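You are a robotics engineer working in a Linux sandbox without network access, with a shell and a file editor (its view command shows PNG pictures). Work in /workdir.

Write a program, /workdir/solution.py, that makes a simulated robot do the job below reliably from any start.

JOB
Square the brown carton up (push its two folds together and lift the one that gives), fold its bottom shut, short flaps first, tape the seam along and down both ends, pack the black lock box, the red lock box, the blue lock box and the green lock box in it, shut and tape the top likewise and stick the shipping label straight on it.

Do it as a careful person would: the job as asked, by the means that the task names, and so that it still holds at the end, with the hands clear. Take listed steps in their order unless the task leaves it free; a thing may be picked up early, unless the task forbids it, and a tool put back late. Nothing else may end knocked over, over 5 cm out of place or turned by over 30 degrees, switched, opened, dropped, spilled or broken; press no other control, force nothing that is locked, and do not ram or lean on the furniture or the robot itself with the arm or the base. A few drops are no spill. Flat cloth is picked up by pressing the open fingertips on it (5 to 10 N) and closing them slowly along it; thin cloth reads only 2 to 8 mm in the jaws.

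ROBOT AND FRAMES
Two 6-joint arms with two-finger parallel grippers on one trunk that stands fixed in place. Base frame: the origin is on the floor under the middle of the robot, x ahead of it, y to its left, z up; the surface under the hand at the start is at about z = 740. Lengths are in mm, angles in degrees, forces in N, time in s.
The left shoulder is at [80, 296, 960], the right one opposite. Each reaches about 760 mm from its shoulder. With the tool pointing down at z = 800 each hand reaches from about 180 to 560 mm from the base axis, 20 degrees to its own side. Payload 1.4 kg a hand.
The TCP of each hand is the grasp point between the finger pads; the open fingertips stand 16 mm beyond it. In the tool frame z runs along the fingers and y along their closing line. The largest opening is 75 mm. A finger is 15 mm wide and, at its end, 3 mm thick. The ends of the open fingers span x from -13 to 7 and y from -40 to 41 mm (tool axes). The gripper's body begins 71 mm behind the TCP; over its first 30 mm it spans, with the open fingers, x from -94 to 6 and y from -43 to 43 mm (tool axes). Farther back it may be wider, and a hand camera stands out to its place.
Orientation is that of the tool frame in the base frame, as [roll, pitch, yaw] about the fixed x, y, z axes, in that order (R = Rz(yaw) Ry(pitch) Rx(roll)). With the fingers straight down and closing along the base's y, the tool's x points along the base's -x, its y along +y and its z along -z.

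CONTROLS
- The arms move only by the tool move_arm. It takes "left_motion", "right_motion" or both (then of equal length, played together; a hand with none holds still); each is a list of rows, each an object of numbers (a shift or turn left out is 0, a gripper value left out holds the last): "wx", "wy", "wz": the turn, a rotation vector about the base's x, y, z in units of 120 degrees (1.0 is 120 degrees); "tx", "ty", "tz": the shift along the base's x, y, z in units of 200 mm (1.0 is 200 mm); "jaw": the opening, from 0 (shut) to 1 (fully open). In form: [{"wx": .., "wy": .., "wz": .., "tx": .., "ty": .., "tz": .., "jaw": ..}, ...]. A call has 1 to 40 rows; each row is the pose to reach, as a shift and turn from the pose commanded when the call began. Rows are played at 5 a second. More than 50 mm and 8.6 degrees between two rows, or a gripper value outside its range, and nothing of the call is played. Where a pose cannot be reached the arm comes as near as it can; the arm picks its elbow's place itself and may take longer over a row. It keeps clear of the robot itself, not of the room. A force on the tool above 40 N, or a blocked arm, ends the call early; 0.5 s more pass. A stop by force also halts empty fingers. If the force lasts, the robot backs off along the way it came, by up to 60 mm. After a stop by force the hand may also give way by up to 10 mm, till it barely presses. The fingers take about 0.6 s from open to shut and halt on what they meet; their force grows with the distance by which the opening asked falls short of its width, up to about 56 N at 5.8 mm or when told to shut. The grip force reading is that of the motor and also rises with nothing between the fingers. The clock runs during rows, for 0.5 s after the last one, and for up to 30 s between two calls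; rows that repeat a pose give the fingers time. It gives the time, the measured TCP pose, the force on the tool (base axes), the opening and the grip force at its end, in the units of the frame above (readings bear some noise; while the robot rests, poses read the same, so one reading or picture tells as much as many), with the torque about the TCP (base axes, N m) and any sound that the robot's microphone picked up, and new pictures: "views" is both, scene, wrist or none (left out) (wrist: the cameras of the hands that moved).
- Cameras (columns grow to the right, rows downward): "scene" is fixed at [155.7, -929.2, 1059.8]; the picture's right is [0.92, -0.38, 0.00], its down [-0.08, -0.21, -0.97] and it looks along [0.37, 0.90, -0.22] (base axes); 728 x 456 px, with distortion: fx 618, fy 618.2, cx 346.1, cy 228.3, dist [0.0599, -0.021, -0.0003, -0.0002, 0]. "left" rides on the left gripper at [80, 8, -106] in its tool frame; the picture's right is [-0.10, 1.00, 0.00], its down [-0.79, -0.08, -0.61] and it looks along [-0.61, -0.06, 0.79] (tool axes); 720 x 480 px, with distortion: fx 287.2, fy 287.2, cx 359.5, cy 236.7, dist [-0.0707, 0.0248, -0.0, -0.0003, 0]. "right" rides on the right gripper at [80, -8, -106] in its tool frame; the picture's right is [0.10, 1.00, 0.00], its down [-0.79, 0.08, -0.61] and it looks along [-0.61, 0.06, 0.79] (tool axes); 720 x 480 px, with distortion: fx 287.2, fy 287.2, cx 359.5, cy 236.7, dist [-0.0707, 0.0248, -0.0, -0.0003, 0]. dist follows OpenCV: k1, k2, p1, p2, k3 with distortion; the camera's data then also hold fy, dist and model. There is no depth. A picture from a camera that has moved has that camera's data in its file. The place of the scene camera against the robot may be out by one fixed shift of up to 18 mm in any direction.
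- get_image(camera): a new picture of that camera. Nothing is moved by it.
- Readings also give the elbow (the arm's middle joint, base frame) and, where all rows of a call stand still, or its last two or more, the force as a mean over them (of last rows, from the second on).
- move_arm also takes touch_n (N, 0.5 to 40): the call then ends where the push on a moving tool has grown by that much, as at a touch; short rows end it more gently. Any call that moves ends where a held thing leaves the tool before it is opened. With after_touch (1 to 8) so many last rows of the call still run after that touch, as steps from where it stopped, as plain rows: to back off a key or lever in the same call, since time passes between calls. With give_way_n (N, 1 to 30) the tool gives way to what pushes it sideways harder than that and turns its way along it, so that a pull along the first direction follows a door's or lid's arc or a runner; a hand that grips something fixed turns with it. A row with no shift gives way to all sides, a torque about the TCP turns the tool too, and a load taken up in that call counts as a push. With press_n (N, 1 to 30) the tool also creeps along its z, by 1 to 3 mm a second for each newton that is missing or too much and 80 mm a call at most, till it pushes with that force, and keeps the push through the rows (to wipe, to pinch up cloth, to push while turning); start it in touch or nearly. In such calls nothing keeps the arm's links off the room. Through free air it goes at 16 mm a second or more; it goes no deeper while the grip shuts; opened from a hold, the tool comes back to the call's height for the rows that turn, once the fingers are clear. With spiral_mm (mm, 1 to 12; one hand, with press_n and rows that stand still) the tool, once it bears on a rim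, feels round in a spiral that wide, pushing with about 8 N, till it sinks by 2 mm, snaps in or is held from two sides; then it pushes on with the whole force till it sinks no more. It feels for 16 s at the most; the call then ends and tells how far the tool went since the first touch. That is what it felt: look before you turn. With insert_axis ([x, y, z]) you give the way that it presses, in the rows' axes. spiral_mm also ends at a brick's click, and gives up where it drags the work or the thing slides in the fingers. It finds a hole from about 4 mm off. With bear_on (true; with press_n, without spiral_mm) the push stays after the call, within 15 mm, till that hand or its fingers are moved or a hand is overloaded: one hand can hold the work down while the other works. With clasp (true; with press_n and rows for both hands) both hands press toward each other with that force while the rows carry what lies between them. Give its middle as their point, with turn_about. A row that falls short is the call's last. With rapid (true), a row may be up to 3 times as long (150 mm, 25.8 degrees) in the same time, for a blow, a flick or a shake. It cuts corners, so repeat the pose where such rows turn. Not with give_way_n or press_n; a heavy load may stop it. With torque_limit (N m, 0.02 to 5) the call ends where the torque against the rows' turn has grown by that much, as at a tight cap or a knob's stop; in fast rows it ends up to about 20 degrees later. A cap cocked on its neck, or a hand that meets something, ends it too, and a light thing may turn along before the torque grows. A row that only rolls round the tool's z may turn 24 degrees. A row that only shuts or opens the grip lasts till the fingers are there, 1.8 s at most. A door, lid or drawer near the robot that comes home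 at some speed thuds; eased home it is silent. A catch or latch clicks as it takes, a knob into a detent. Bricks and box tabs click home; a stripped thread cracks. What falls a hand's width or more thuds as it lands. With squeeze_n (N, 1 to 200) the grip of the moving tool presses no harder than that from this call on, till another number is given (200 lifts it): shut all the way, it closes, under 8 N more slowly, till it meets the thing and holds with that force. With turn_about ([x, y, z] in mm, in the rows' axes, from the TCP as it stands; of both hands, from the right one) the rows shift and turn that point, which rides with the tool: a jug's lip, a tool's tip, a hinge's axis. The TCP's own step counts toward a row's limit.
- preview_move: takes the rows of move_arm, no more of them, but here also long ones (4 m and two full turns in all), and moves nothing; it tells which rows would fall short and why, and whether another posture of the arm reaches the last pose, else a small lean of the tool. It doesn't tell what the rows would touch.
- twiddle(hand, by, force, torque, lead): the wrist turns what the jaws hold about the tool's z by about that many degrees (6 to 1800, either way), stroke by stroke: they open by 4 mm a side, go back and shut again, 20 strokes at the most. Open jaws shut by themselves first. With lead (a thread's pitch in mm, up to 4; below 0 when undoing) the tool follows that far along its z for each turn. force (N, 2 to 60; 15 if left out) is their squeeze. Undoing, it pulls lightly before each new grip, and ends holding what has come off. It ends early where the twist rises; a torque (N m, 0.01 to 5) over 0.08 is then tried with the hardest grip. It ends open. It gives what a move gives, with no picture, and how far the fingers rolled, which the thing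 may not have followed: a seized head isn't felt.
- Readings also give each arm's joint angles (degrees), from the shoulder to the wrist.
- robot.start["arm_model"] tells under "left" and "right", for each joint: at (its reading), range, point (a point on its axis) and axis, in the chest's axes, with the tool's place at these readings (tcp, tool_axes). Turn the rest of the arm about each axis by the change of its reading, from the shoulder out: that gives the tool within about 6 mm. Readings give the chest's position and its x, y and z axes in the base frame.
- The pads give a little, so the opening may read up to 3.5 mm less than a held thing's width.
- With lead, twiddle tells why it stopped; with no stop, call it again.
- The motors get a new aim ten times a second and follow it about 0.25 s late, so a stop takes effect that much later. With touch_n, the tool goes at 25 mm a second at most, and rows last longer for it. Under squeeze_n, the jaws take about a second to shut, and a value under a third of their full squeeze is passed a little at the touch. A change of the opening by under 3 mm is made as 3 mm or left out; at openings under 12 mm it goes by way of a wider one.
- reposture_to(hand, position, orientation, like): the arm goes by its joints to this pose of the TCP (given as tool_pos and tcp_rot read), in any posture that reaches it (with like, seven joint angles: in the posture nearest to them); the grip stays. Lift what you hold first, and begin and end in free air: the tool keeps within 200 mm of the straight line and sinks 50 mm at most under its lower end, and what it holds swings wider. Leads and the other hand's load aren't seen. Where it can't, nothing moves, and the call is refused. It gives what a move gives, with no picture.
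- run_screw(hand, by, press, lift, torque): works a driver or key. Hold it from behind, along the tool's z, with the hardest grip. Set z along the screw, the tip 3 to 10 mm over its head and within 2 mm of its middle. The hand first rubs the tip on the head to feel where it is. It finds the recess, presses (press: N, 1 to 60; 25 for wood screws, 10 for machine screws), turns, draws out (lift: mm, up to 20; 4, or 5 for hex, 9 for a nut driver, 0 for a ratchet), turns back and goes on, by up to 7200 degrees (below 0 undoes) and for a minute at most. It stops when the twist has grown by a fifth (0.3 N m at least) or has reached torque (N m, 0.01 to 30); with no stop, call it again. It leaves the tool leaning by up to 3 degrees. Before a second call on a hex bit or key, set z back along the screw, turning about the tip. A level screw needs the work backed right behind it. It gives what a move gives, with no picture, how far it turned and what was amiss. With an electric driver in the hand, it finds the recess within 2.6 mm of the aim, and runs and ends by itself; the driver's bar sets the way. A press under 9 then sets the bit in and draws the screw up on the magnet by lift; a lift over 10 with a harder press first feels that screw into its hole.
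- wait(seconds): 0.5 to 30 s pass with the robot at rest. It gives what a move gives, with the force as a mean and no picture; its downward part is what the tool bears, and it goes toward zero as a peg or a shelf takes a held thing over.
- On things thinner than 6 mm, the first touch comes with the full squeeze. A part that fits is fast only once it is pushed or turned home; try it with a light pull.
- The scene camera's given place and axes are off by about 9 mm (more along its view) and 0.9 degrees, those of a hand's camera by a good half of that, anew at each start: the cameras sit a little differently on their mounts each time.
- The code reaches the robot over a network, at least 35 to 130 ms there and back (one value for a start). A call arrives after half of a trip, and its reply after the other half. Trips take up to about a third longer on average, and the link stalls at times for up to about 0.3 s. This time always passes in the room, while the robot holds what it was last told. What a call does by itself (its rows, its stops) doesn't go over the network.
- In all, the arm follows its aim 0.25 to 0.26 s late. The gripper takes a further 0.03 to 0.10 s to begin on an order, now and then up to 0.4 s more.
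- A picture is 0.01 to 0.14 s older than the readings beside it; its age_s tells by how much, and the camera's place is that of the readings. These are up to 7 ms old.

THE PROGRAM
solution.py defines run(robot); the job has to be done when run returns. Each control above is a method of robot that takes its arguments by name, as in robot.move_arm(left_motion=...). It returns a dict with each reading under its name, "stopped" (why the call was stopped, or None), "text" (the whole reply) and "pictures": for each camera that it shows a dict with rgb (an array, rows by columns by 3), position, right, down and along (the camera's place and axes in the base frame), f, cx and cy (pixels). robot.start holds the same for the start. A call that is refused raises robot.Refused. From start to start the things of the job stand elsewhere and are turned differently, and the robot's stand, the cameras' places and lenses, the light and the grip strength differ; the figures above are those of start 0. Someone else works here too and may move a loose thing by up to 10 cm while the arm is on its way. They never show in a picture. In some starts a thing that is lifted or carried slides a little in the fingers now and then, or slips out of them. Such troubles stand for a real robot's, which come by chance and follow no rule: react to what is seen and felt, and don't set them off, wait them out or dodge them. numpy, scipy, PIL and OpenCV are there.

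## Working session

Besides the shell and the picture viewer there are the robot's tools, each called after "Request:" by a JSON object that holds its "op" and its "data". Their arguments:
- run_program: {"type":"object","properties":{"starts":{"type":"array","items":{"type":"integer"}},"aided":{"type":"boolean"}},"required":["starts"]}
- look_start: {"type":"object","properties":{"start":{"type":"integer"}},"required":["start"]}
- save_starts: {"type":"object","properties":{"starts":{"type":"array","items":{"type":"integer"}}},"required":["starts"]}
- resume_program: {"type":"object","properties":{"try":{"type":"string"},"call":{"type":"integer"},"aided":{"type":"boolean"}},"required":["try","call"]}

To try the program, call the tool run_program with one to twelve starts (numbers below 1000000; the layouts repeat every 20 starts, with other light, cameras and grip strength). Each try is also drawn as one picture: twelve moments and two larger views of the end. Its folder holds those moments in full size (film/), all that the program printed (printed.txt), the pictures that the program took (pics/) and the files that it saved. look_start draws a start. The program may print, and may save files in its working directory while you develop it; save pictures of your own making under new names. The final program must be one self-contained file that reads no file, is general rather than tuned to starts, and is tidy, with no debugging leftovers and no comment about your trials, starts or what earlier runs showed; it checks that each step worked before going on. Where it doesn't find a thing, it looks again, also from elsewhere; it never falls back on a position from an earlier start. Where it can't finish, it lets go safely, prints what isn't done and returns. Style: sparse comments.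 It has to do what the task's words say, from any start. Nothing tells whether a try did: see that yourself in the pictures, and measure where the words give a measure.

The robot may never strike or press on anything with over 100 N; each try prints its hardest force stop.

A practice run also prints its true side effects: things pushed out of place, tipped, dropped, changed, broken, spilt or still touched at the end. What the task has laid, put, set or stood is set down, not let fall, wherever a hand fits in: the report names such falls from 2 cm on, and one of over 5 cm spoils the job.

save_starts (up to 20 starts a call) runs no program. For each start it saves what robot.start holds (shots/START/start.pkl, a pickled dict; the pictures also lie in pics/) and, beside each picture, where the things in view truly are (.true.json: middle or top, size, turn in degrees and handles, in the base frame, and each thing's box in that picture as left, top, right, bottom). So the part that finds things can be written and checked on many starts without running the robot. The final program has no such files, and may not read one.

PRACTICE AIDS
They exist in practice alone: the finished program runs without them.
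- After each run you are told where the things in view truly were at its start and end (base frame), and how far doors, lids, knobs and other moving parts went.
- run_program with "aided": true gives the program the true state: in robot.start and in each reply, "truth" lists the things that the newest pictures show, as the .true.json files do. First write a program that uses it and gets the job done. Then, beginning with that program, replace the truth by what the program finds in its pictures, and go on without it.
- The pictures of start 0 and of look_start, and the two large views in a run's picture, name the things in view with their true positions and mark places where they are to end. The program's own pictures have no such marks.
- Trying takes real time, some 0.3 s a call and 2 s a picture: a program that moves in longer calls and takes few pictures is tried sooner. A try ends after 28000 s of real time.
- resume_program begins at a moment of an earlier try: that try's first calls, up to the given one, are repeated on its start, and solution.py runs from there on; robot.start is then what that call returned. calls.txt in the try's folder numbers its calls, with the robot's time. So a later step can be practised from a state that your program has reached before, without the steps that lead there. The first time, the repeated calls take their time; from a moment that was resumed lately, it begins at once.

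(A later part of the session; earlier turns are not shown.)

```bash
cd /workdir/dev; cat main.py space.py; cat dr.sh s.sh show.sh
```

```text
class Packer(LabelJob):
    def back_off(self, h):
        arm, height = self.arms[h], 70
        if arm.load is None:
            arm.point = TIP
            if .8 < arm.width < 8:
                self.stay(h, jaw={h: 26}, hold=2)
        if self.carton is not None and (np.abs(apply(inv(self.carton), arm.tip)[:2]) < [WIDE / 2, LONG / 2]).all():
            height = max(height, self.carton[2, 3] + TALL / 2 + FLAP + 30 - arm.tip[2])
        for goal in (lambda: self.above(h, 15) @ pose(-15 * Z), lambda: self.above(h, height)):
            with suppress(Failed):
                self.go(**{h: goal()}, speed=60)

    def recover(self):
        """Takes the force off, backs both hands away, sets down what they hold and finds what may have moved."""
        thing, lost = self.carrying, False
        h = 'left' if self.left.load else 'right'
        self.stay(*HANDS, push={h: 0 * Z for h in HANDS}, hold=3)
        if thing not in (None, 'label') and self.arms[h].width < 15:
            F = place(placing(self.arms[h].now @ inv(self.grip)))
            self.put_gun(F) if thing == 'gun' else self.put_box(thing, F)
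            self.release(h, 0)
            lost = True
        for hand in HANDS:
            self.back_off(hand)
        if self.carton is not None:
            with suppress(Failed):
                self.inspect_carton()
        if thing == 'gun':
            self.find_gun() if lost else self.lay_gun(self.gun)
        elif thing in COLOURS:
            self.seek_box(thing) if lost else self.set_box(h, self.boxes[thing])
        self.park(*HANDS)

    def seal(self):
        """Folds the upper end shut and tapes it; once more where the tape broke or a flap springs up."""
        for attempt in range(2):
            self.ready_gun()
            self.find_carton()
            self.set_up()
            self.fold()
            self.fetch_gun()
            whole = self.tape()
            self.lay_gun(self.gun)
            self.find_carton()
            print('sealed', whole, self.shut)  # dev
            if not self.shut:
                raise Failed('the tape does not hold')
            if whole:
                break
        self.taped += 1

    def steps(self):
        return (('looking the table over', self.survey), ('making room', self.choose_work_place), ('squaring the carton up', self.square),
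                ('standing it on end', self.set_up), ('folding and taping the bottom', self.seal), ('turning it over', self.set_up),
                ('packing the boxes', self.pack), ('folding and taping the top', self.seal), ('putting the tape gun back', self.return_gun),
                ('labelling', self.put_label_on), ('clearing the hands', lambda: self.park(*HANDS)))

    def work_through(self):
        steps, trouble = self.steps(), (Failed, self.robot.Refused)
        for k, (name, step) in enumerate(steps):
            if not self.first <= k < self.last: continue  # dev
            for attempt in range(5):
                try:
                    print('STEP', k, name, self.count, self.reply['time'], round(time.process_time()))  # dev
                    step()
                    break
                except trouble as reason:
                    print(f'Trouble with {name}: {reason}')
                    print('TROUBLE at', self.count)  # dev
                for retry in range(2):
                    with suppress(*trouble):
                        self.recover()
                        break
                    print('RECOVERY failed', self.count)  # dev
            else:
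                with suppress(*trouble):
                    if self.carrying == 'label':
                        self.put_label_back()
                    self.park(*HANDS)
                return print('Not done: ' + ', '.join(name for name, step in steps[k:]))
        print('DONE', self.count, self.reply['time'])  # dev


def finger_balls(width):
    rows = ((14, 2, 4.5, -4), (7, 2.5, 4, -11), (0, 3, 3.5, -17), (-10, 4.5, 2, -26), (-21, 6, .5, -35), (-39, 10, -3, -58), (-56, 12, -5, -88))
    return np.array([[x, s * (width / 2 + r), z, r] for z, r, a, b in rows for x in np.linspace(a, b, int((a - b) / (r + 9)) + 2) for s in (1, -1)])


def hand_balls(hand, width):
    """Spheres (x, y, z, radius) that cover the gripper and its camera, in the tool frame."""
    rail = [[x, y, -76, 11] for x in np.linspace(-84, -4, 5) for y in (-33, -11, 11, 33)]
    motor = [[-44, 0, z, 30] for z in (-112, -138, -166)] + [[-84, 0, -96, 14]]
    camera = [[x, 4 * SIDE[hand], -118, 7] for x in range(-5, 66, 10)] + [[88, 8 * SIDE[hand], -116, 21]]
    return np.r_[finger_balls(width), rail, motor, camera]


LINK_BALLS = ((1, [[0, 0, z, 42] for z in (70, 135, 200, 264)]), (2, [[x, 0, 63, 41] for x in (50, 100, 150, 200, 240)]),
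              (3, [[0, 0, 0, 42], [30, 0, 35, 39], [58, 0, 63, 39], [74, 0, 35, 30], [74, 0, 75, 30]]))


def balls(hand, T, on_tool):
    frames = chain(hand, ik(hand, T)[0])[:6] + [T]
    parts = [(frames[link][..., None, :, :], np.array(b, float)) for link, b in LINK_BALLS + ((6, on_tool),)]
    return np.concatenate([apply(F, b[:, :3]) for F, b in parts], -2), np.concatenate([b[:, 3] for F, b in parts])


def guarded(P, r):
    """The robot's own guard takes the links to be thicker than they are."""
    return P, r + 18 * (np.arange(len(r)) < 14)


def block(T, lo, hi):
    lo, hi = np.array(lo, float), np.array(hi, float)
    return T @ pose((lo + hi) / 2), (hi - lo) / 2


def block_gap(P, r, frame, half):
    d = np.abs(apply(inv(frame), P)) - half
    return (norm(np.maximum(d, 0), axis=-1) + np.minimum(d.max(-1), 0) - r).min(-1)


def ball_gap(P, r, Q, s):
    d = (P * P).sum(-1)[..., None] + (Q * Q).sum(-1)[..., None, :] - 2 * P @ Q.swapaxes(-1, -2)
    return (np.sqrt(np.maximum(d, 0)) - r[:, None] - s).min((-1, -2))


FURNITURE = {'table': block(pose(), [-500, -1500, 0], [1500, 1500, TABLE]),
             'platform': block(pose(), [-200, -420, 0], [163, 420, 912]),
             'trunk': block(pose(), [-200, -200, 900], [30, 200, 1500]),
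             'left foot': block(pose([60, 300, 900]), [-55, -55, 0], [55, 55, 100]),
             'right foot': block(pose([60, -300, 900]), [-55, -55, 0], [55, 55, 100])}
#!/bin/bash
# dr.sh call code run...: dry runs, two at a time
cd /workdir; n=$1; code=$2; shift; shift
printf '%s\n' "$@" | xargs -P 2 -I{} sh -c "timeout 270 python3 dev/dry.py {} $n \"$code\" > /tmp/dry_{}.txt 2>&1"
for r in "$@"; do echo == $r; sed -E 's/([0-9]\.[0-9])[0-9]{4,}/\1/g; s/ +/ /g; s/\[ /[/g; s/\. / /g' /tmp/dry_$r.txt | grep -v "^resumed\|^walls\|in hand" | cut -c1-${W:-150}; done
#!/bin/bash
# s.sh run starts...: compact logs
cd /workdir; r=$1; shift
for s in "$@"; do echo "== $s"; sed -E 's/^(#[0-9]+) t=.* (heard: .*|stopped: .{0,70}).*$/\1 \2/; s/bb=90 fb=90 lb=90 rb=90//; s/([0-9]\.[0-9][0-9])[0-9]{3,}/\1/g; s/\. / /g; s/\.\]/]/g; s/ +/ /g; s/\[ /[/g; s/ \]/]/g; s/ lock box//; s/brown carton/flat/; s/blue tape gun/gun/' runs/${r}_start$s/out.txt | grep -v "^resumed" | grep -E "${G:-.}" | cut -c1-${W:-170} | tail -n ${T:-200}; tail -n 3 runs/${r}_start$s/printed.txt | cut -c1-200; done
#!/bin/bash
# show.sh run first last: log lines between two call numbers
awk -v a="$2" -v b="$3" '{n=-1} /^#[0-9]+ /{n=substr($1,2)+0} /^ +(MOVED |found |box |gun |label )?[0-9]+ /{n=($1+0>0)?$1+0:$2+0} /^STEP/{n=$(NF-2)+0} n>=0{c=n} c>=a && c<=b {print}' /workdir/runs/$1/out.txt | sed -E 's/([0-9]\.[0-9][0-9])[0-9]{3,}/\1/g; s/\. / /g; s/\.\]/]/g; s/ +/ /g; s/\[ /[/g; s/ \]/]/g; s/[fblr]b=90 //g; s/ stops so far.*//; s/ t=[0-9.]+ \([0-9]+\)//' | grep -E "${G:-.}" | cut -c1-${W:-220}
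```

```bash
cd /workdir/dev; cat boxes.py; cd ..; dev/show.sh 078_start206 222 240
```

```text
BOX_MASS = .2
BOX_BALLS = np.array([[x, y, 18, 18] for x in (-30, 0, 30) for y in (-10, 10)] +
                     [[x, y, z, 5] for x in (-43, 0, 43) for y in (-23.5, 23.5) for z in (5, 31)])


def box_grip(lean, offset, way_round=0, depth=17):
    """The tool in a box's frame, its fingers on the long sides."""
    lean, offset, way_round, depth = np.broadcast_arrays(lean, offset, way_round, depth)
    return pose(R=turn(Z, way_round)) @ tip_at(np.stack([offset, 0 * offset, BOX[2] - depth], -1), turn(-Y, lean) @ axes(-Z, x=X))


def over(T):
    """Short ways down to these tool poses."""
    return np.stack([shifted(T @ pose(-35 * Z), 25 * Z), shifted(T, 24 * Z), T], -3)


def askew(side):
    return pose(18 * Z, turn(X, side)) @ pose(-18 * Z)


class Boxes(Seeing):
    """Finds room on the table and moves the lock boxes."""

    def room_for(self, F, lo, hi, skip):
        """How far a footprint at the places F stays from the other things."""
        P = apply(F[..., None, :, :], ring(rectangle(lo[0], hi[0], lo[1], hi[1], 12), 10))
        return np.min([block_gap(P, 0, *b) for name, b in self.blocks.items() if not name.startswith(('table', *skip))], 0)

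    def box_gap(self, B, blocks):
        P = apply(B[..., None, :, :], BOX_BALLS[:, :3])
        return np.min([block_gap(P, BOX_BALLS[:, 3], *b) for b in blocks], 0)

    def drag(self, F, G, spots, width, skip):
        """Spread fingertips, pressed on a thing at one of these spots of its frame F, draw it to G. False where they cannot reach."""
        azimuth, tilt, k = combinations(np.arange(-120, 121, 20), np.arange(-20, 61, 10), np.arange(len(spots)))
        holds = inv(F) @ tip_at(apply(F, spots)[k], facing(azimuth, tilt))
        ways = shifted(blend(F, G, [0, 0, .5, 1, 1]) @ holds[:, None], np.array([50, 0, 0, 0, 50])[:, None] * Z)
        ease = -np.abs(tilt) / 5 - norm(spots - np.mean(spots, 0), axis=1)[k] / 15
        self.park(*HANDS)
        found = [(score, h, i) for h in HANDS for score, i in self.ranked(h, ways, (skip, 'table'), width, ease, False, 8, 20)]
        if not found:
            return False
        score, h, i = max(found)
        print('drag', skip, placing(F), placing(G), h, score, azimuth[i], tilt[i], spots[k[i]])  # dev
        way, along = ways[i], unit(ways[i, 3, :3, 3] - ways[i, 1, :3, 3] + 1e-6)
        self.travel(**{h: way[0]}, jaw={h: width})
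        self.go(**{h: shifted(way[1], 3 * Z)}, speed=60)
        self.go(**{h: way[1]}, rows=4, push={h: -8 * Z})
        self.stay(h, push={h: 2 * along - 8 * Z})
        self.go(**{h: way[2:4]}, speed=40, spin=15, hold=1)
        for pull in (3.5, 5, 6.5, 8):
            self.state(self.arms[h].lag, self.arms[h].exerted())  # dev
            if self.arms[h].lag @ along > 4:
                self.go(**{h: way[3]}, rows=3, push={h: pull * along - 8 * Z}, hold=1)
        self.stay(h, push={h: 0 * Z})
        self.go(**{h: way[4]})
        return True

    def choose_work_place(self):
        """Where the carton is to stand, and what has to stay free for it."""
        x, y, yaw = combinations([410, 425, 440], np.arange(-165, -84, 10), [WORK_YAW])
        F = pose(np.c_[x, y, 0 * x + TABLE], turn(Z, yaw))
        skip = ('carton', 'platform', *COLOURS)
        room = np.minimum(self.room_for(F, [-90, -120], [155, 120], skip), 50) + np.minimum(self.room_for(F, [-30, -200], [30, 0], (*skip, 'gun')), 50)
        edge = self.on_table(apply(F[:, None], rectangle(-90, 90, -115, 115))).min(1)
        self.work = F[np.argmax(room + np.minimum(edge, 20) * 3 - np.hypot(x - 425, y + 135) / 3)]
        self.zone = block(self.work, [-95, -125, 0], [155, 125, 36])
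        print('work', placing(self.work), room.max(), edge.max())  # dev
        self.make_room([self.zone])

    def make_room(self, blocks):
        for colour in sorted(set(COLOURS) - set(self.packed), key=lambda c: self.box_gap(self.boxes[c], blocks)):
            if self.box_gap(self.boxes[colour], blocks) < 5:
                self.move_box(colour, self.free_places(colour, blocks))

    def free_places(self, colour, avoid=(), grip=None):
        """Places for a box on the table, best first; with a grip, those at which the right hand can take it so."""
        x, y, yaw = combinations(np.arange(235, 690, 25), np.arange(-385, 400, 25), np.arange(0, 360 if grip is not None else 180, 20))
        B = pose(np.c_[x, y, 0 * x + TABLE], turn(Z, yaw))
        room = self.box_gap(B, [self.zone, *avoid] + [b for name, b in self.blocks.items() if name not in ('table', colour)])
        sides = self.box_gap(B[:, None] @ pose([[0, 30, 0], [0, -30, 0]]), [b for name, b in self.blocks.items() if name not in ('table', colour)]).min(1)
        usable = (room > 18) & (sides > 0) & (self.on_table(B[:, :3, 3]) > 60)
        B, bonus = B[usable], np.minimum(room, 50)[usable] / 10
        if grip is None:
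            handy = [np.abs(norm(B[:, :2, 3] - [60, 300 * SIDE[h]], axis=1) - 380) / 40 + np.abs(B[:, 1, 3] - 150) / 60 - bonus for h in HANDS]
            return B[np.transpose([np.argsort(cost)[:160:4] for cost in handy]).ravel()]
        return B[[i for score, i in self.ranked('right', over(B @ grip), (colour, 'table'), 75, bonus + np.minimum(B[:, 1, 3], 0) / 25)[:120:2]]]

    def hold_box(self, h, grip):
        self.grip = grip
        self.arms[h].hold(grip, BOX_BALLS, 18 * Z, BOX_MASS)

    def take_box(self, h, colour, grip, side=0):
        """False where the box is no longer where it was, or is missed."""
        arm, above = self.arms[h], over(self.boxes[colour] @ askew(side) @ grip)[0]
        if not self.arrive({h: above}, lambda views: self.find_box(colour, views), jaw={h: 75}):
            return False
        B, share, length = BOX_TOP.carried([v for v in self.seen() if v.hand == h], self.boxes[colour], [8, 8, 5, .1, .1, 3], np.zeros((1, 6)))
        print('   close', (B - self.boxes[colour])[:3, 3], round(share, 2), round(length))  # dev
        way = over((B if share > .8 and length > 200 else self.boxes[colour]) @ askew(side) @ grip)
        self.go(**{h: way[1:]}, speed=60, hold=1)
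        if norm(arm.lag) < 12:
            self.stay(h, jaw={h: 0}, hold=4, squeeze_n=20)
        if not 51 < arm.width < 59:
            self.stay(h, jaw={h: 75}, hold=2)
            self.go(**{h: way[1::-1]}, speed=70)
            return False
        del self.blocks[colour]
        self.carrying = colour
        self.hold_box(h, grip)
        self.go(**{h: way[1::-1]}, speed=70, hold=1, views='wrist')
        self.check_box(h)
        return True

    def check_box(self, h):
        """Looks how the box sits in the fingers."""
        arm = self.arms[h]
        if arm.width < 45:
            raise Failed(f'the {self.carrying} box has left the fingers')
        B, slips = arm.now @ inv(self.grip), [[x, 0, z, 0, 0, 0] for x in (0, -8, 8) for z in (0, -6)]
        seen, share, length = BOX_TOP.carried(self.seen(False), B, [10, 1.5, 5, 1.5, 6, 1.5], slips)
        print('   in hand', self.carrying, (inv(B) @ seen)[:3, 3], rotvec((inv(B) @ seen)[:3, :3]), round(share, 2), round(length))  # dev
        if share > .8 and length > 100:
            along = B @ pose(apply(inv(B) @ seen, 36 * Z) * X)
            self.hold_box(h, inv(along if near(along @ pose(36 * Z), seen @ pose(36 * Z), 5, 6) else seen) @ arm.now)
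        self.show_box(h, self.carrying)  # dev

    def plan_move(self, colour, places):
        lean, offset, way_round, side = combinations(np.arange(-60, 61, 10), [-20, 0, 20], [0, 180], [-24, -16, -8, 0, 8, 16, 24])
        grips = box_grip(lean, offset, way_round, 20)
        ease = -np.abs(side) - np.abs(lean) / 15 - np.abs(offset) / 10
        options = []
        for h in HANDS:
            found = self.ranked(h, over(self.boxes[colour] @ askew(side) @ grips), (colour, 'table'), 75, ease, False, 8)
            if not found or not len(places):
                continue
            score, i = np.array(found[:40]).T
            k, j = combinations(np.arange(len(i)), np.arange(2 * len(places)))
            i, goals = i.astype(int)[k], places[j // 2] @ pose(R=turn(Z, 180. * (j % 2)))
            options += [(s, h, grips[i[n]], side[i[n]], goals[n])
                        for s, n in self.ranked(h, over(goals @ grips[i]), (colour, 'table'), 70, score[k] - j / 24, False, count=20)[:1]]
        return max(options, key=lambda o: o[0], default=None)

    def pull_free(self, colour):
        """Draws a box that the fingers cannot take as it lies to where it has more room and is nearer."""
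        B, others = self.boxes[colour], [b for name, b in self.blocks.items() if name not in ('table', colour)]
        x, y, yaw = combinations(np.arange(-80, 81, 20), np.arange(-80, 81, 20), [-30, 0, 30])
        goals = pose(B[:3, 3] + np.c_[x, y, 0 * x], turn(Z, yaw) @ B[:3, :3])
        gaps = self.box_gap(np.array([blend(B, G, np.linspace(0, 1, 6)) for G in goals]), others)
        handy = np.min([np.abs(norm(goals[:, :2, 3] - [60, 300 * SIDE[h]], axis=1) - 380) for h in HANDS], 0)
        order = np.argsort(handy / 5 + norm([x, y, yaw], axis=0) / 10 - np.minimum(gaps[:, -1], 45))
        usable = (gaps.min(1) > min(gaps[0, 0], 5) - 1) & (self.on_table(goals[:, :3, 3]) > 60) & (np.hypot(x, y) > 0)
        for G in goals[order[usable[order]][:6]]:
            if self.drag(B, G, np.array([[x, 0, BOX[2]] for x in (-20, 0, 20)]), 36, colour):
                self.put_box(colour, G)
                self.find_box(colour)
                return True
        return False

    def move_box(self, colour, places):
        """Sets a box down at one of these places, the earlier the better. False where it cannot be done."""
        for attempt in range(5):
            self.park(*HANDS)
            plan = self.plan_move(colour, places)
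            if plan is None:
                if not (len(places) and self.pull_free(colour)):
                    break
                continue
            score, h, grip, side, goal = plan
            print('move', colour, h, score, side, placing(goal))  # dev
            if self.take_box(h, colour, grip, side):
                self.set_box(h, goal)
                return True
        return False

    def set_box(self, h, goal):
        colour = self.carrying
        self.travel(**{h: over(goal @ self.grip)[0]}, views='wrist')
        self.check_box(h)
        way = over(goal @ self.grip)
        self.go(**{h: way[1:]}, speed=50, hold=1)
        self.release(h, 75)
        self.put_box(colour, goal)
        self.go(**{h: way[1::-1]}, speed=80, hold=1, views='wrist')
        self.find_box(colour, self.seen())
 found 227 blue lock box [645.6 -81.8 178.8] [(0.94, 489)] err [1.3 0.3 2.3] 
drag blue [645.6 -81.8 178.8] [585.6 -61.8 148.8] left 3.66 -20 50 [20 0 36]
#233 | l [590 -59.7 754.4] err [21.6 -8.3 -21.5] F [2.3 -2 -9.1] w 35.8 | r [246.3 -329.2 975.7] err [0.6 0.8 1.2] F [-0 -0.2 -0.9] w 49.8 stopped: stopped in row 6 (left hand): the force on the tool passed its limit at 
Trouble with turning it over: stopped in row 6 (left hand): the force on the tool passed its limit at 65 N (the readings are from after the stop); the commanded pose is now the measured one
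TROUBLE at 233
#234
#235 | l [570.9 -47.1 761.9] err [-6.2 4.8 -12] F [-0.3 0.1 1.7] w 35.8
#236 | l [570.1 -46.3 828.7] err [-7 5.6 -15.2] F [-0.2 0 1.9] w 35.8
#237 | l [570.6 -46.3 829.4] err [-6.5 5.5 -14.5] F [-0.2 0 1.9] w 35.8 | r [241.6 -329.4 1003] err [-0.8 -0.2 -2.1] F [-0.2 0.1 2.3] w 49.8
#238 | l [570.7 -46.4 829.8] err [-6.3 5.4 -14.1] F [-0.2 0 1.9] w 35.8 | r [244.2 -330.4 1076.5] err [-1.2 -0.7 -0.2] F [-0.1 0.3 0.3] w 49.8
#239 | l [305.1 -5.5 1066.3] err [-3.4 3.6 -7.2] F [-0.4 0.5 2.5] w 35.8 | r [240.4 -199.9 1044.6] err [-1.4 -0.7 1] F [0.7 0.3 -1.1] w 49.8
 inspect 239 [(0.93, 3464), (0.64, 2469), (0.51, 1985), (0.37, 1381), (0.5, 1626), (0.91, 3517)] (array([413.9, -124 , 42.9, -1 , 88 , 85.5, 89.4, 89.2]), 0.91, 3636.07, False, 75.0)
 K [409.5 -123.4 861.2] yaw 41.7 rw=89
#240 | l [240.7 334 968.3] err [-5 4 -6.1] F [-0 -1.3 5.4] w 35.8 | r [245.5 -330.4 972.6] err [-0.2 -0.4 -1.9] F [-0.1 0.1 1.5] w 49.8
STEP 5 turning it over 240 598.2 85
lay 65.75 [(0, 58, 45), (-45, 51, 195)] [(24.0, 867), (21.75, 277)]
```

```bash
cd /workdir/dev; cat find.py
```

```text
LONG, WIDE, TALL, FLAP, CARD = 223., 153., 91., 75., 3.5
SIDES, WORK_YAW = (0, 90, 180, 270), 39
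OPEN, SHUT = (0, 0, 0, 0), (90, 90, 90, 90)


def carton_pose(x, y, yaw, height=None):
    """The middle of the carton's walls, z toward the end that is worked on: standing, or (no height) lying with that end toward the robot."""
    if height is None:
        return pose([x, y, TABLE + (WIDE + CARD) / 2], turn(Z, yaw) @ turn(Y, -90))
    return pose([x, y, TABLE + height], turn(Z, yaw))


def flap_pose(side, angle):
    """A flap's frame in the carton's: origin on its crease, z toward its edge, x outward. Side is the wall's bearing."""
    across, up = (WIDE / 2, TALL / 2) if side % 180 == 0 else (LONG / 2, TALL / 2 - CARD)
    return pose(R=turn(Z, side)) @ pose([across, 0, up], turn(-Y, angle))


def outline(below):
    return np.transpose(combinations([-WIDE / 2 - 2, WIDE / 2 + 2], [-LONG / 2 - 2, LONG / 2 + 2], [-TALL / 2 - below, TALL / 2 + FLAP]))


def carton_blocks(K, flaps, below):
    blocks = {'carton inside': block(K, [-WIDE / 2, -LONG / 2, -TALL / 2 - below], [WIDE / 2, LONG / 2, TALL / 2])}
    for side, angle in zip(SIDES, flaps):
        half = (LONG if side % 180 == 0 else WIDE) / 2
        blocks[f'carton wall {side}'] = block(K @ flap_pose(side, 0), [-2, -half, -TALL - below], [2, half, 0])
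        blocks[f'carton flap {side:03}'] = block(K @ flap_pose(side, angle), [-2, 2 - half, 0], [2, half - 2, FLAP])
    return blocks


def carton_shape(lying, below, shut=False):
    """Values: x, y, yaw, how far the walls are out of square, and the angles of the four flaps."""
    def faces(p):
        c, s = np.cos(np.radians(p[3])), np.sin(np.radians(p[3]))
        out = []
        for side, angle in zip(SIDES, p[4:]):
            half, F = (LONG if side % 180 == 0 else WIDE) / 2, flap_pose(side, 0)
            low = F[2, 3] + TALL / 2 + below - CARD * (side % 180 > 0 and below == FLAP)
            out += [apply(F, rectangle(-low, 0, -half - 1.5, half + 1.5, CARD / 2)[:, ::-1]),
                    apply(flap_pose(side, angle), rectangle(0, FLAP, 2 - half, half - 2, CARD / 2 * shut)[:, ::-1])]
        K = shifted(carton_pose(*p[:3]), (c - 1) * WIDE / 2 * Z) if lying else carton_pose(*p[:3], TALL / 2 + below)
        return apply(K, np.array(out) @ np.array([[c, s, 0], Y, Z]))
    return Shape(faces, [like_card], 12, [30, 30, 15, 15 if lying else 3 if below == FLAP else .5] + [2 if shut else 12] * 4)


LOOKS = ((330, 330, 1010, 0, 12, 0, 0), (300, 400, 1000, 40, 15, 0, 0), (330, 300, 980, -50, 20, 0, 0), (400, 330, 950, -75, 40, 0, 0),
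         (380, 200, 930, -17, 5, 0, 100), (430, 200, 980, -20, 30, -25, 0), (500, 100, 940, -24, 45, 0, 90), (380, 60, 960, -30, 20, 10, 0),
         (320, 120, 1030, -10, 30, 0, 0), (420, 120, 960, 35, 25, 0, 0), (370, 40, 920, -40, 5, 0, -100), (480, 40, 940, -32, 45, 0, -90),
         (330, 240, 920, 0, 25, -30, 0), (370, 440, 990, 25, 5, 0, 0), (190, 530, 1020, 55, 2, 0, 0))
BOX = np.array([95., 56., 36.])
COLOURS = ('black', 'red', 'blue', 'green')


class Seeing(Body):
    """Knows where the things are, and looks for them."""

    def __init__(self, robot):
        super().__init__(robot)
        self.carton, self.taped, self.packed = None, 0, []

    def seen(self, past_load=True):
        views = [self.view(h) for h in HANDS if h in self.reply.get('pictures', {})]
        for view in views:
            arm, other = self.arms[view.hand], self.other(view.hand)
            view.hide_balls(*other.balls(other.now))
            if past_load:
                view.hide_balls(apply(arm.now, arm.held[:, :3]), arm.held[:, 3] + 6)
        return views

    def sweep(self, looks):
        views = []
        for i in range(len(looks)):
            goals = {}
            for h, k in (('right', i), ('left', (i + len(looks) // 2) % len(looks))):
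                x, y, z, yaw, tilt, side, roll = looks[k]
                s = SIDE[h]
                T = pose([60, 300 * s, 0], turn(Z, -s * np.arange(0, 81, 4))) @ pose([x - 60, (y - 300) * s, z], facing(yaw * s, tilt, side * s, roll * s))
                goals[h] = T[np.argmax(block_gap(*self.arms[h].balls(T, 0), *self.blocks['wall']) > 5)]
            self.travel(**goals, hold=2, jaw={h: 0 for h in HANDS}, views='wrist')
            views += self.seen()
        return views

    def survey(self):
        """Pictures of the table from many sides, which also tell how the arms truly stand."""
        self.blocks['unknown'] = block(pose(), [-500, -900, 0], [900, 900, TABLE + 110])
        self.blocks['wall'] = block(pose(), [-500, 410, 0], [1500, 900, 2000])
        views = self.seen()
        for looks in (LOOKS, np.add(LOOKS, [-25, 10, -10, 8, 5, 0, 0])[::2]):
            views += self.sweep(looks)
            missing = self.take_stock(views) if calibrate(views, self.arms) else ['table']
            if not missing:
                del self.blocks['unknown']
                self.find_gun()
                self.home = self.gun
                return views
        raise Failed('not found: ' + ', '.join(missing))

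    def take_stock(self, views):
        def found(shape, z, middle, span, turns, least, count=1):
            plan = Plan(views, TABLE + z)
            fits = [shape.fit([plan], p) for p in shape.search([plan], np.array(middle, float), span, turns, count)]
            return [p for p, share, length in sorted(fits, key=lambda f: f[2]) if share > least], plan

        self.top = table_outline(Plan(views, TABLE, 3.))
        corners = cv2.approxPolyDP(self.top, 15, True)[:, 0].astype(float)
        for a, b in zip(corners, np.roll(corners, -1, 0)):
            if norm(b - a) > 200 and abs(wrap(bearing(b - a) - 160)) < 45:
                self.blocks['wall'] = block(place([*a, bearing(b - a)]), [-1500, -500, 0], [1500, -8, 2000])
        self.boxes, self.label, self.flat, self.gun = {}, None, None, None
        for p in found(LABEL_TOP, 75, [540, 80, -90], (320, 400), np.arange(-90, 90, 7.5), .85, 2)[0]:
            self.put_label(place(p))
        places, plan = found(BOX_TOP, 36, [480, 60, 0], (340, 420), np.arange(0, 180, 7.5), .85, 8)
        for p in places:
            if self.label is None or norm(p[:2] - self.label[:2, 3]) > 75:
                self.put_box(box_colour([plan], place(p)), place(p))
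        for p in found(FLAT_CARTON, 10, [420, -80, 0], 240, np.arange(-90, 90, 5), .65)[0]:
            self.put_flat(place(p))
        for p in found(GUN, 52, [350, -400, 0], (350, 300), np.arange(-90, 90, 6), .4, 2)[0]:
            self.put_gun(place(p))
        some = [v for v in views if v.hand == 'right'][::2]
        p, share, length = LEAFLET.fit(views, LEAFLET.search(some, np.array([680, -320, -110.]), (250, 330), np.arange(-60, 61, 6))[0])
        if share > .4:
            self.blocks['leaflet'] = block(place(p) @ pose(-98 * Y, turn(X, -30)), [-212, 0, -5], [212, 150, 302])
            self.leaflet = place(p)  # dev
        things = {'label': self.label, 'carton': self.flat, 'tape gun': self.gun, **{c + ' box': self.boxes.get(c) for c in COLOURS}}
        return [name for name, F in things.items() if F is None]

    def on_table(self, P):
        """How far inside the table's edge these points lie."""
        corners = self.top[:, 0].astype(float)
        inward = unit(np.roll(corners, -1, 0) - corners) @ [[0, 1], [-1, 0]]
        return (P[..., :2] @ inward.T - (corners * inward).sum(1)).min(-1)

    def watch(self, target, hands=HANDS, far=330., rise=55., swing=0., skip=(), **options):
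        """Pictures of a point, each from as near to the wanted distance and direction as there is room."""
        azimuth, height, roll, out = combinations(np.arange(-60, 61, 15), np.arange(35, 86, 10), np.arange(-60, 61, 20), [.7, .85, 1, 1.2])
        line, goals = turn(-Y, 17) @ Z, {}
        for h in hands:
            other, toward = self.other(h), bearing(target - [60, 300 * SIDE[h], 0])
            R = facing(toward + azimuth, 73 - height) @ turn(line, roll)
            T = pose(target, R) @ pose(-far * out[:, None] * line - [80, 8 * SIDE[h], -106])
            bonus = -np.abs(height - rise) / 3 - np.abs(azimuth - swing * SIDE[h]) / 8 - np.abs(roll) / 10 - 20 * np.abs(out - 1)
            with other.supposing(q=other.joints(goals[other.hand]) if goals else other.q):
                goals.update({h: T[i] for score, i in self.ranked(h, T[:, None], skip, None, bonus, False, 40, 40)[:1]})
        if not goals:
            return []
        self.travel(**goals, skip=skip, hold=2, views='wrist', **options)
        return self.seen()

    def find(self, name, target, spot, views=(), hands=HANDS, far=330., **options):
        """What spot makes of the given pictures or, failing that, of new ones from several sides."""
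        for look in (None, (far, 55, 0), (far + 70, 70, 30), (far + 100, 45, -30)):
            views = self.watch(target, hands, *look, **options) if look else views
            for some in [views] * bool(views) + [[view] for view in views] * (len(views) > 1):
                found = spot(some)
                if found is not None:
                    return found
        raise Failed(f'the {name} cannot be found')

    def find_flat(self, views=()):
        """Like the other finders: true where the thing is still near the place that it was known at."""
        C, spot = self.flat, lambda views: FLAT_CARTON.spot(views, placing(self.flat), (.65, 450))
        self.put_flat(place(self.find('flat carton', apply(C, -75 * Y), spot, views, far=380.)))
        return near(C, self.flat, 12, 4)

    def find_box(self, colour, views=(), hands=HANDS):
        B = self.boxes[colour]
        spot = lambda views: BOX_TOP.spot(views, placing(B), (.8, 130), 130, np.arange(-90, 90, 7.5), lambda p: box_colour(views, place(p)) == colour)
        self.put_box(colour, place(self.find(colour + ' box', apply(B, 36 * Z), spot, views, hands)))
        return near(B, self.boxes[colour], 12, 8)

    def find_gun(self, views=()):
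        F = self.gun
        if not (views and GUN.stays(views, placing(F))):
            spot = lambda views: GUN.spot(views, placing(F), (.65, 300), turns=np.arange(-120, 121, 6))
            self.put_gun(place(self.find('tape gun', apply(F, [-30, 0, 40]), spot, (), ('right',), 300.)))
        return near(F, self.gun, 10, 5)

    @property
    def lying(self):
        return self.carton[2, 2] < .5

    @property
    def shut(self):
        return min(self.flaps.values()) > 80

    @property
    def carton_place(self):
        return np.array([*self.carton[:2, 3], bearing(self.carton[:3, 1]) - 90])

    def put_fitted(self, p, lying, below):
        if not lying and abs(wrap(p[2] - WORK_YAW)) > 90:
            p = np.r_[p[:2], p[2] + 180, p[3], np.roll(p[4:], 2)]
        self.shear = p[3]
        self.put_carton(carton_pose(*p[:3], None if lying else TALL / 2 + below), p[4:], below)

    def find_carton(self, views=(), hands=HANDS):
        K, guess = self.carton, [*self.carton_place, self.shear, *self.flaps.values()]
        shape = carton_shape(self.lying, self.below, self.shut)
        self.shape = shape  # dev
        if not (views and shape.stays(views, guess)):
            p = self.find('carton', K[:3, 3], lambda views: shape.spot(views, guess, (.6, 400)), (), hands, 380.)
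            self.put_fitted(p, self.lying, self.below)
        return near(K, self.carton, 10, 4)

    def inspect_carton(self):
        """Finds the carton however it may have come to rest and however its flaps stand."""
        below = 2 if self.taped else FLAP
        postures = [(self.lying, self.below, self.flaps.values())] + [(False, below, flaps) for flaps in (OPEN, (0, 70, 0, 70), (45, 80, 45, 80))]
        postures += [] if self.packed else [(True, below, OPEN), (False, FLAP, SHUT)]
        merit = lambda fit: fit[1] ** 2 * fit[2]

        def spot(views):
            fits = []
            for lying, below, flaps in postures:
                shape = carton_shape(lying, below, min(flaps) > 80)
                p = shape.spot(views, [*self.carton_place, 0, *flaps], (.3, 300), 140)
                fits += [] if p is None else [(*shape.fit(views, p), lying, below)]
            best = max(fits, key=merit, default=(None, 0))
            for k in range(4, 8) if fits else ():
                tries = [np.where(np.arange(8) == k, angle, best[0]) for angle in (0, 22, 45, 68, 90)]
                best = max([best] + [(*carton_shape(*best[3:], min(p[4:]) > 80).fit(views, p), *best[3:]) for p in tries], key=merit)
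            print('   inspect', self.count, [(round(f[1], 2), round(f[2])) for f in fits], best)  # dev
            return best if best[1] > .6 else None

        p, share, length, lying, below = self.find('carton', self.carton[:3, 3], spot, far=400.)
        self.put_fitted(p, lying, below)
        self.state()  # dev

    def arrive(self, goals, find, **options):
        """Travels to the goals and looks from there whether the thing to be handled is still in its place."""
        self.travel(**goals, hold=2, views='wrist', **options)
        if not find(self.seen()):
            return False
        away = {h: T for h, T in goals.items() if not near(self.arms[h].goal, T, 5, 5)}
        if away:
            self.travel(**away, hold=2, views='wrist', **options)
        return True

    def put_box(self, colour, B):
        self.boxes[colour] = B
        self.blocks[colour] = block(B, BOX * [-.5, -.5, 0], BOX * [.5, .5, 1])

    def put_gun(self, F):
        self.gun = F
        self.blocks['gun roll'] = block(F, [-19, -47, 0], [89, 61, 58])
        self.blocks['gun handle'] = block(F, [-153, -31, 0], [0, -7, 48])
        self.blocks['gun head'] = block(F, [60, -64, 0], [154, -20, 58])

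    def put_label(self, F):
        self.label = F
        self.blocks['feeder'] = block(F, [-60, -33, 0], [60, 86, 75])
        self.blocks['label'] = block(F, [-38, -57, 72], [38, 57, 76])

    def put_flat(self, C):
        self.flat = C
        self.blocks['carton'] = block(C, [-122, -262, 0], [122, 112, 13])

    def put_carton(self, K, flaps=OPEN, below=FLAP):
        for colour in self.packed:
            self.put_box(colour, K @ inv(self.carton) @ self.boxes[colour])
        self.carton, self.flaps, self.below = K, dict(zip(SIDES, flaps)), below
        self.blocks.pop('carton', None)
        self.blocks.update(carton_blocks(K, flaps, below))
```

```bash
cd /workdir; dev/s.sh 078 206 | grep -n "blue\|STEP\|work" | head -40; ls runs/078_start206 | head; grep -n "^23[0-4]\b\|^ *23[0-4]" runs/078_start206/calls.txt | cut -c1-250
```

```text
2: MOVED 412 blue [-16 -20 0] -5 0
40:STEP 7 folding and taping the top 431 1075.0 156
52: MOVED 435 blue [-1 -9 0] -3 0
67: MOVED 442 blue [-11 -12 0] -3 0
105:STEP 7 folding and taping the top 461 1135.1 166
120: MOVED 466 blue [6 38 0] 13 0
148: MOVED 479 blue [-12 -17 0] -4 0
186:STEP 7 folding and taping the top 498 1220.0 184
c001_left.png
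c001_right.png
c002_left.png
c002_right.png
c003_left.png
c003_right.png
c004_left.png
c004_right.png
c005_left.png
c005_right.png
230:230 573.1 s move_arm
231:231 574.6 s move_arm
232:232 575.4 s move_arm
233:233 577.1 s move_arm
234:234 578.6 s move_arm
```

```bash
cd /workdir; cat dev/rig.py | head -120
```

```text
import pickle, time, copy, threading, os
np.set_printoptions(precision=1, suppress=True, linewidth=200, legacy='1.25')
_out = open('out.txt', 'a', buffering=1)
_print = print
LIMIT = [1500]


def _watch():
    while time.process_time() < LIMIT[0]:
        time.sleep(5)
    _print('watchdog', flush=True)
    os._exit(3)


threading.Thread(target=_watch, daemon=True).start()


def print(*a, **k):
    _print(*a, file=_out)


class Dev:
    """Logging and resuming."""
    quiet = False

    def resume(self, src=None, cal=None):
        self.log, self.shots = [], {}
        if src and os.path.exists(f'/workdir/runs/{src}/log2.pkl'):
            self.log = [l for l in pickle.load(open(f'/workdir/runs/{src}/log2.pkl', 'rb')) if l['reply']['time'] <= self.reply['time'] + .01]
            for h in HANDS:
                self.arms[h].__dict__.update(copy.deepcopy(self.log[-1]['arms'][h]))
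            self.__dict__.update(copy.deepcopy(self.log[-1].get('memo', {})))
            self.count = self.log[-1]['n']
        elif src:
            old = [l for l in pickle.load(open(f'/workdir/runs/{src}/log.pkl', 'rb')) if l[2]['time'] <= self.reply['time'] + .01]
            self.count = old[-1][0]
            for h in HANDS:
                arm = self.arms[h]
                arm.aim = old[-1][1][h]
                arm.lead = ik(h, arm.aim)[0] - arm.q
        else:
            self.count = 0
        if cal:
            for h, p in pickle.load(open(f'/workdir/dev/{cal}.pkl', 'rb')).items():
                self.arms[h].par = p
        Body.take(self, self.reply)
        self.blocks.update(FURNITURE)
        self.__dict__.setdefault('known', {}).update({t['name']: t for t in self.reply.get('truth', [])})
        self.t0 = time.time()
        print('resumed', self.count, self.reply['time'])
        return self

    def take(self, reply):
        before = {h: self.arms[h].read for h in HANDS}
        Body.take(self, reply)
        self.count += 1
        for t in reply.get('truth', []):
            was = self.__dict__.setdefault('known', {}).get(t['name'])
            if was and 'pivot' not in t and 'inside' not in t['name'] and norm(np.subtract(t['centre'], was['centre'])) > 9 and not any(s in t['name'] for s in (str(self.carrying), 'label' * (self.left.load is not None) or '?')):
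                print('   MOVED', self.count, t['name'], np.subtract(t['centre'], was['centre']), round(wrap(t.get('yaw', 0) - was.get('yaw', 0))), t.get('tilt'))
        self.__dict__.setdefault('known', {}).update({t['name']: t for t in reply.get('truth', [])})
        extra = [k + ': ' + str(v) for k, v in reply.items() if v and not any(s in k for s in (
            'tool_pos', 'tcp_rot', 'force', 'torque', 'width', 'joint', 'elbow', 'chest', 'text', 'time', 'truth', 'pictures'))]
        s = f"#{self.count} t={reply['time']} ({time.time() - self.t0:.0f})"
        for h, a in self.arms.items():
            if apart(before[h], a.read)[0] > .25 or np.any(a.push):
                p = apply(a.now, a.point)
                s += f" | {h[0]} {p} err {p - apply(a.goal, a.point)} F {a.exerted()} w {a.width}"
        if not self.quiet or extra:
            print(s, *extra)
        memo = {k: v for k, v in self.__dict__.items() if k in getattr(self, 'MEMO', ())}
        self.log.append({'n': self.count, 'arms': {h: copy.deepcopy(a.__dict__) for h, a in self.arms.items()}, 'memo': copy.deepcopy(memo),
                         'reply': {k: v for k, v in reply.items() if k not in ('pictures', 'text')}})
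        for h in reply.get('pictures') or {}:
            if h in HANDS:
                self.shots[self.count, h] = {k: v for k, v in self.view(h).__dict__.items() if k not in ('rgb', 'free')} | {'width': self.arms[h].width}
                cv2.imwrite(f'c{self.count:03d}_{h}.png', reply['pictures'][h]['rgb'][..., 2::-1])
            else:
                cv2.imwrite(f'c{self.count:03d}_{h}.png', reply['pictures'][h]['rgb'][..., 2::-1])

    def save(self):
        pickle.dump(self.log, open('log2.pkl', 'wb'))
        pickle.dump(self.shots, open('shots.pkl', 'wb'))

    def truth(self):
        return {t['name'].replace('brown carton ', ''): t for t in self.reply.get('truth', [])}

    def carton_true(self, end='bottom'):
        T, P, Q = self.truth(), [], []
        s = 1 if end == 'bottom' else -1
        for n, t in T.items():
            w = n.split()
            if n == 'brown carton':
                P.append([-76.5, 0, 0]); Q.append(t['centre'])
            elif 'pivot' in t and w[0] in ('front', 'back', 'left', 'right'):
                c = {'front': [-76.5, 0, 46], 'back': [76.5, 0, 46], 'left': [0, 111.5, 42], 'right': [0, -111.5, 42]}[w[0]]
                P.append([c[0], c[1], c[2] * {'wall': 0, 'bottom': 1, 'top': -1}[w[1]]]); Q.append(t['centre' if w[1] == 'wall' else 'pivot'])
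        if len(P) < 3:
            return None
        P, Q = np.array(P, float) * [s, 1, s], np.array(Q, float)
        R = Rotation.align_vectors(Q - Q.mean(0), P - P.mean(0))[0].as_matrix()
        return pose(Q.mean(0) - R @ P.mean(0), R)

    def state(self, *a):
        T, K = self.truth(), self.carton_true()
        print('    ', *a, K is not None and f"K {K[:3, 3]} yaw {bearing(K[:3, 1]) - 90:.1f}" + (f" z {K[:3, 2].round(2).tolist()}" if abs(K[2, 2]) < .9995 else ''),
              *[''.join(w[0] for w in k.split()[:2]) + '=' + str(round(t['now'])) for k, t in sorted(T.items()) if 'now' in t and (abs(t['now']) > 2.5 and k not in ('back wall', 'left wall'))])


class Rig(Dev, Packer):
    MEMO = ("seam", "bias", "trim", "end", "grip", "flaps", "below", 'carton', 'blocks', 'gun', 'boxes', 'label', 'notes', 'start', 'known', 'top', 'flat', 'shear',
            'leaflet', 'home', 'work', 'gauge', 'rest', 'todo', 'packed', 'zone', 'carrying', 'gun_used', 'stage', 'sounds', 'labelled', 'taped')
    first, last = 0, 99

    def do(self, first=0, last=99):
        self.first, self.last, self.quiet = first, last, True
        self.taped = max(self.taped, (first > 4) + (first > 7))
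        self.work_through()
```

```bash
cd /workdir; T=2000 dev/s.sh 078 206 | grep -n "blue\|STEP\|^work" | head -24; sed -n 120,200p dev/rig.py; cat dev/dry.py
```

```text
2:STEP 0 looking the table over 0 0.0 1
4:STEP 1 making room 17 82.7 38
5:work [410 -135 39] 100.0 55.68
14:STEP 2 squaring the carton up 27 109.6 41
28:move blue left 9.16 16 [535 290 160]
29: found 39 blue [634.7 -76.8 175.8] [(1.0, 260)] err [-2.5 -1.7 0.4] 
31:move blue left 9.16 16 [535 290 160]
32: found 45 blue [636.1 -78.1 176] [(1.0, 260)] err [-2.1 -1 -0.4] 
34:move blue left 9.16 16 [535 290 160]
35: found 51 blue [636.6 -78.3 176.1] [(1.0, 260)] err [-2.6 -1.2 -0.3] 
37:move blue left 9.16 16 [535 290 160]
38: found 57 blue [639.2 -80.4 175.9] [(1.0, 260)] err [-2.1 -1.3 0.4] 
40:move blue left 8.02 16 [535 290 160]
41: found 63 blue [640.5 -82.2 176.2] [(1.0, 260)] err [-2.8 -1.2 -0.2] 
49:STEP 3 standing it on end 84 260.4 50
59:STEP 4 folding and taping the bottom 94 287.8 53
169:STEP 5 turning it over 200 504.1 72
170:drag blue [640.5 -82.2 176.2] [580.5 -62.2 146.2] left 4.09 -40 50 [0 0 36]
175: found 209 blue [644.6 -81.6 178.7] [(0.92, 478)] err [0.3 0.4 2.3] 
176:drag blue [644.6 -81.6 178.7] [584.6 -61.6 148.7] left 3.66 -20 50 [20 0 36]
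181: found 218 blue [645.1 -81.6 179.1] [(0.94, 487)] err [0.8 0.4 2.6] 
182:drag blue [645.1 -81.6 179.1] [585.1 -61.6 149.1] left 3.66 -20 50 [20 0 36]
187: found 227 blue [645.6 -81.8 178.8] [(0.94, 489)] err [1.3 0.3 2.3] 
188:drag blue [645.6 -81.8 178.8] [585.6 -61.8 148.8] left 3.66 -20 50 [20 0 36]
        self.work_through()

    def survey(self):
        super().survey()
        self.frame()
        self.stay('left', 'right')

    def frame(self):
        """Turn and shift from the true frame into the calibrated one, from the things as first found."""
        P, Q = [], []
        for n, F in [(c + ' lock box', B) for c, B in self.boxes.items()] + [('shipping label', self.label), ('brown carton', self.flat), ('blue tape gun', self.gun)]:
            if n in self.known:
                P.append([*self.known[n]['centre'][:2], 0]); Q.append([*F[:2, 3], 0])
        P, Q = np.array(P), np.array(Q)
        R = turn(Z, rotvec(Rotation.align_vectors(Q - Q.mean(0), P - P.mean(0))[0].as_matrix())[2] * 0 + np.degrees(np.arctan2(np.cross(P - P.mean(0), Q - Q.mean(0))[:, 2].sum(), ((P - P.mean(0)) * (Q - Q.mean(0))).sum())))
        self.gauge = pose(Q.mean(0) - R @ P.mean(0), R)
        print('gauge', round(bearing(R[:, 0]), 2), (Q - P).mean(0)[:2], 'left over', np.abs(apply(self.gauge, P) - Q).max())

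    def against(self, name, F, shape, offset=0, period=360):
        t = {t['name']: t for t in self.reply.get('truth', [])}.get(name)
        fits = [(round(f[1], 2), round(f[2])) for f in getattr(shape, 'fits', [])]
        e = t and placing(F) - placing(self.gauge @ place([*t['centre'][:2], t['yaw'] + offset]))
        print('  found', self.count, name, placing(F), fits, 'err', t and np.r_[e[:2], wrap(e[2], period)], (t or {}).get('tilt') or '')

    def find_flat(self, *a, **k):
        r = super().find_flat(*a, **k); self.against('brown carton', self.flat, FLAT_CARTON, 90); return r

    def find_gun(self, *a, **k):
        r = super().find_gun(*a, **k); 'gauge' in self.__dict__ and self.against('blue tape gun', self.gun, GUN); return r

    def find_box(self, c, *a, **k):
        r = super().find_box(c, *a, **k); self.against(c + ' lock box', self.boxes[c], BOX_TOP, 0, 180); return r

    def find_carton(self, *a, **k):
        r = super().find_carton(*a, **k)
        K, C = self.carton_true('top' if self.below < FLAP else 'bottom'), self.carton
        K = K is not None and self.gauge @ K
        print('  found', self.count, 'carton', C[:3, 3], round(bearing(C[:3, 1]) - 90, 1), 'shear', round(self.shear, 1), np.array(list(self.flaps.values())).round(),
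              [(round(f[1], 2), round(f[2])) for f in self.shape.fits], 'err', K is not False and np.r_[(C - K)[:3, 3], wrap(bearing(C[:3, 1]) - bearing(K[:3, 1]), 180)])
        self.state()
        return r

    def show_box(self, h, colour):
        t = self.truth().get(colour + ' lock box')
        B = self.arms[h].now @ inv(self.grip)
        print('   box', self.count, colour, self.arms[h].width, t and ('err', apply(B, 18 * Z) - apply(self.gauge, t['centre']), round(wrap(bearing(B[:3, 0]) - t['yaw'] - bearing(self.gauge[:3, 0]), 180), 1), t['tilt']), 'F', self.arms[h].exerted())

    def show_gun(self):
        t = self.truth().get('blue tape gun')
        F = self.right.now @ inv(self.grip)
        print('   gun', self.count, self.right.width, t and ('err', apply(F, 29 * Z) - apply(self.gauge, t['centre']), round(wrap(bearing(F[:3, 0]) - t['yaw'] - bearing(self.gauge[:3, 0])), 1), t['tilt']), 'F', self.right.exerted())

    def show_label(self):
        t, G = self.truth().get('shipping label'), self.label_place()
        print('   label', self.count, self.left.width, t and (apply(inv(G) @ self.gauge, t['centre']), round(wrap(t['yaw'] + bearing(self.gauge[:3, 0]) - bearing(G[:3, 0]), 180), 1), t['tilt'], np.array(t['foot_top_z']) - G[2, 3]), 'F', self.left.exerted() @ G[:3, :3])

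    def show_packed(self):
        K, T = self.carton_true('top'), self.truth()
        at = lambda K, F: np.r_[(inv(K) @ F)[:2, 3], wrap(bearing((inv(K) @ F)[:3, 0]) - 90, 180)]
        K = K is not None and (K if K[:3, 0] @ self.carton[:3, 0] > 0 else K @ pose(R=turn(Z, 180)))
        for c in self.packed:
            t = T.get(c + ' lock box')
            print('   packed', c, at(self.carton, self.boxes[c]), 'true', t and K is not False and (at(K, place([*t['centre'][:2], t['yaw']])), t['centre'][2], t['tilt']))

    def wall_angle(self):
        return 180 - self.truth()['back wall']['now']


def run(robot):
    g = Rig(robot).resume(*SRC)
    try:
        main(g)
    except Failed as e:
        print('FAILED', e)
    except Exception:
        import traceback
        print(traceback.format_exc())
    finally:
        g.save()
# dry run against a perfect robot and perfect sight: dry.py run call [experiment code]
import os, sys
os.makedirs('/tmp/dry%d' % os.getpid(), exist_ok=True); os.chdir('/tmp/dry%d' % os.getpid())
open('out.txt','w').close()
exec(open('/workdir/solution.py').read())
src, n0 = sys.argv[1], int(sys.argv[2])
class Fake:
    Refused = Exception
    def __init__(s):
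        l = [l for l in pickle.load(open(f'/workdir/runs/{src}/log2.pkl','rb')) if l['n']==n0][0]; s.start = dict(l['reply']); s.r = dict(s.start)
    def move_arm(s, **a):
        r = dict(s.r); r.pop('pictures', None); r['truth'] = []
        for h in HANDS:
            if h+'_motion' in a:
                T = fk(h, g.arms[h].q)
                r[h+'_tool_pos'] = list(T[:3,3]); r[h+'_tcp_rot'] = list(Rotation.from_matrix(T[:3,:3]).as_euler('xyz', degrees=True))
                n = len(a[h+'_motion']); j = a[h+'_motion'][-1].get('jaw')
                if j is not None: r[h+'_gripper_width'] = 75*j or {20: 55, 200: 22}.get(a.get('squeeze_n'), 3 * ('squeeze_n' in a))
        r['time'] = round(r['time']+n*.2+.6,1); r['stopped']=None; r['heard']='rip' if g.carrying=='gun' else None
        s.r = r
        return r
class V:
    T = pose(); hide = lambda *a: 0; hand = 'right'
Seeing.seen = lambda s, *a: [V()]
def _find(self, name, target, spot, views=(), hands=HANDS, far=330., **options):
    if not views: self.watch(target, hands, far, **options)
    if name == 'carton':
        K = self.carton; return np.array([*K[:2, 3], bearing(K[:3, 1]) - 90, 0, *self.flaps.values()])
    if name == 'label' and self.carrying: return pose()
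    if name == 'label' and self.labelled: return placing(self.label_place())
    return placing({'flat carton': self.flat, 'tape gun': self.gun, 'label': self.label}.get(name, self.boxes.get(name.split()[0])))
Seeing.find = _find
Shape.fit = lambda s, v, p: (np.array(p, float), 1, 1000 - abs(p[3]))
Shape.carried = lambda s, v, F, *a: (F, 1, 1000)
Shape.fits = []
Rig.wall_angle = lambda s: 0
Shape.spot = lambda s, v, p, *a: p; View.hide = Rig.show_packed = Rig.show_label = Rig.state = Rig.against = Rig.show_box = Rig.show_gun = Rig.frame = Rig.survey = lambda *a: None
Rig.inspect_carton = Rig.find_carton = Seeing.find_carton; Shape.stays = lambda *a: True
g = Rig(Fake()).resume(src)
g.__dict__.setdefault('home', g.gun); g.__dict__.pop('seen', 0)
try: exec(sys.argv[3]) if len(sys.argv) > 3 else main(g)
except Failed as e: print('FAILED', e)
except Exception as e:
    import traceback; print(traceback.format_exc()[-900:])
_print(''.join(l for l in open('out.txt') if l[0] != '#')[-int(os.environ.get('N', 6000)):], 'end', g.reply['time'], round(time.process_time()), flush=True)
os._exit(0)
```

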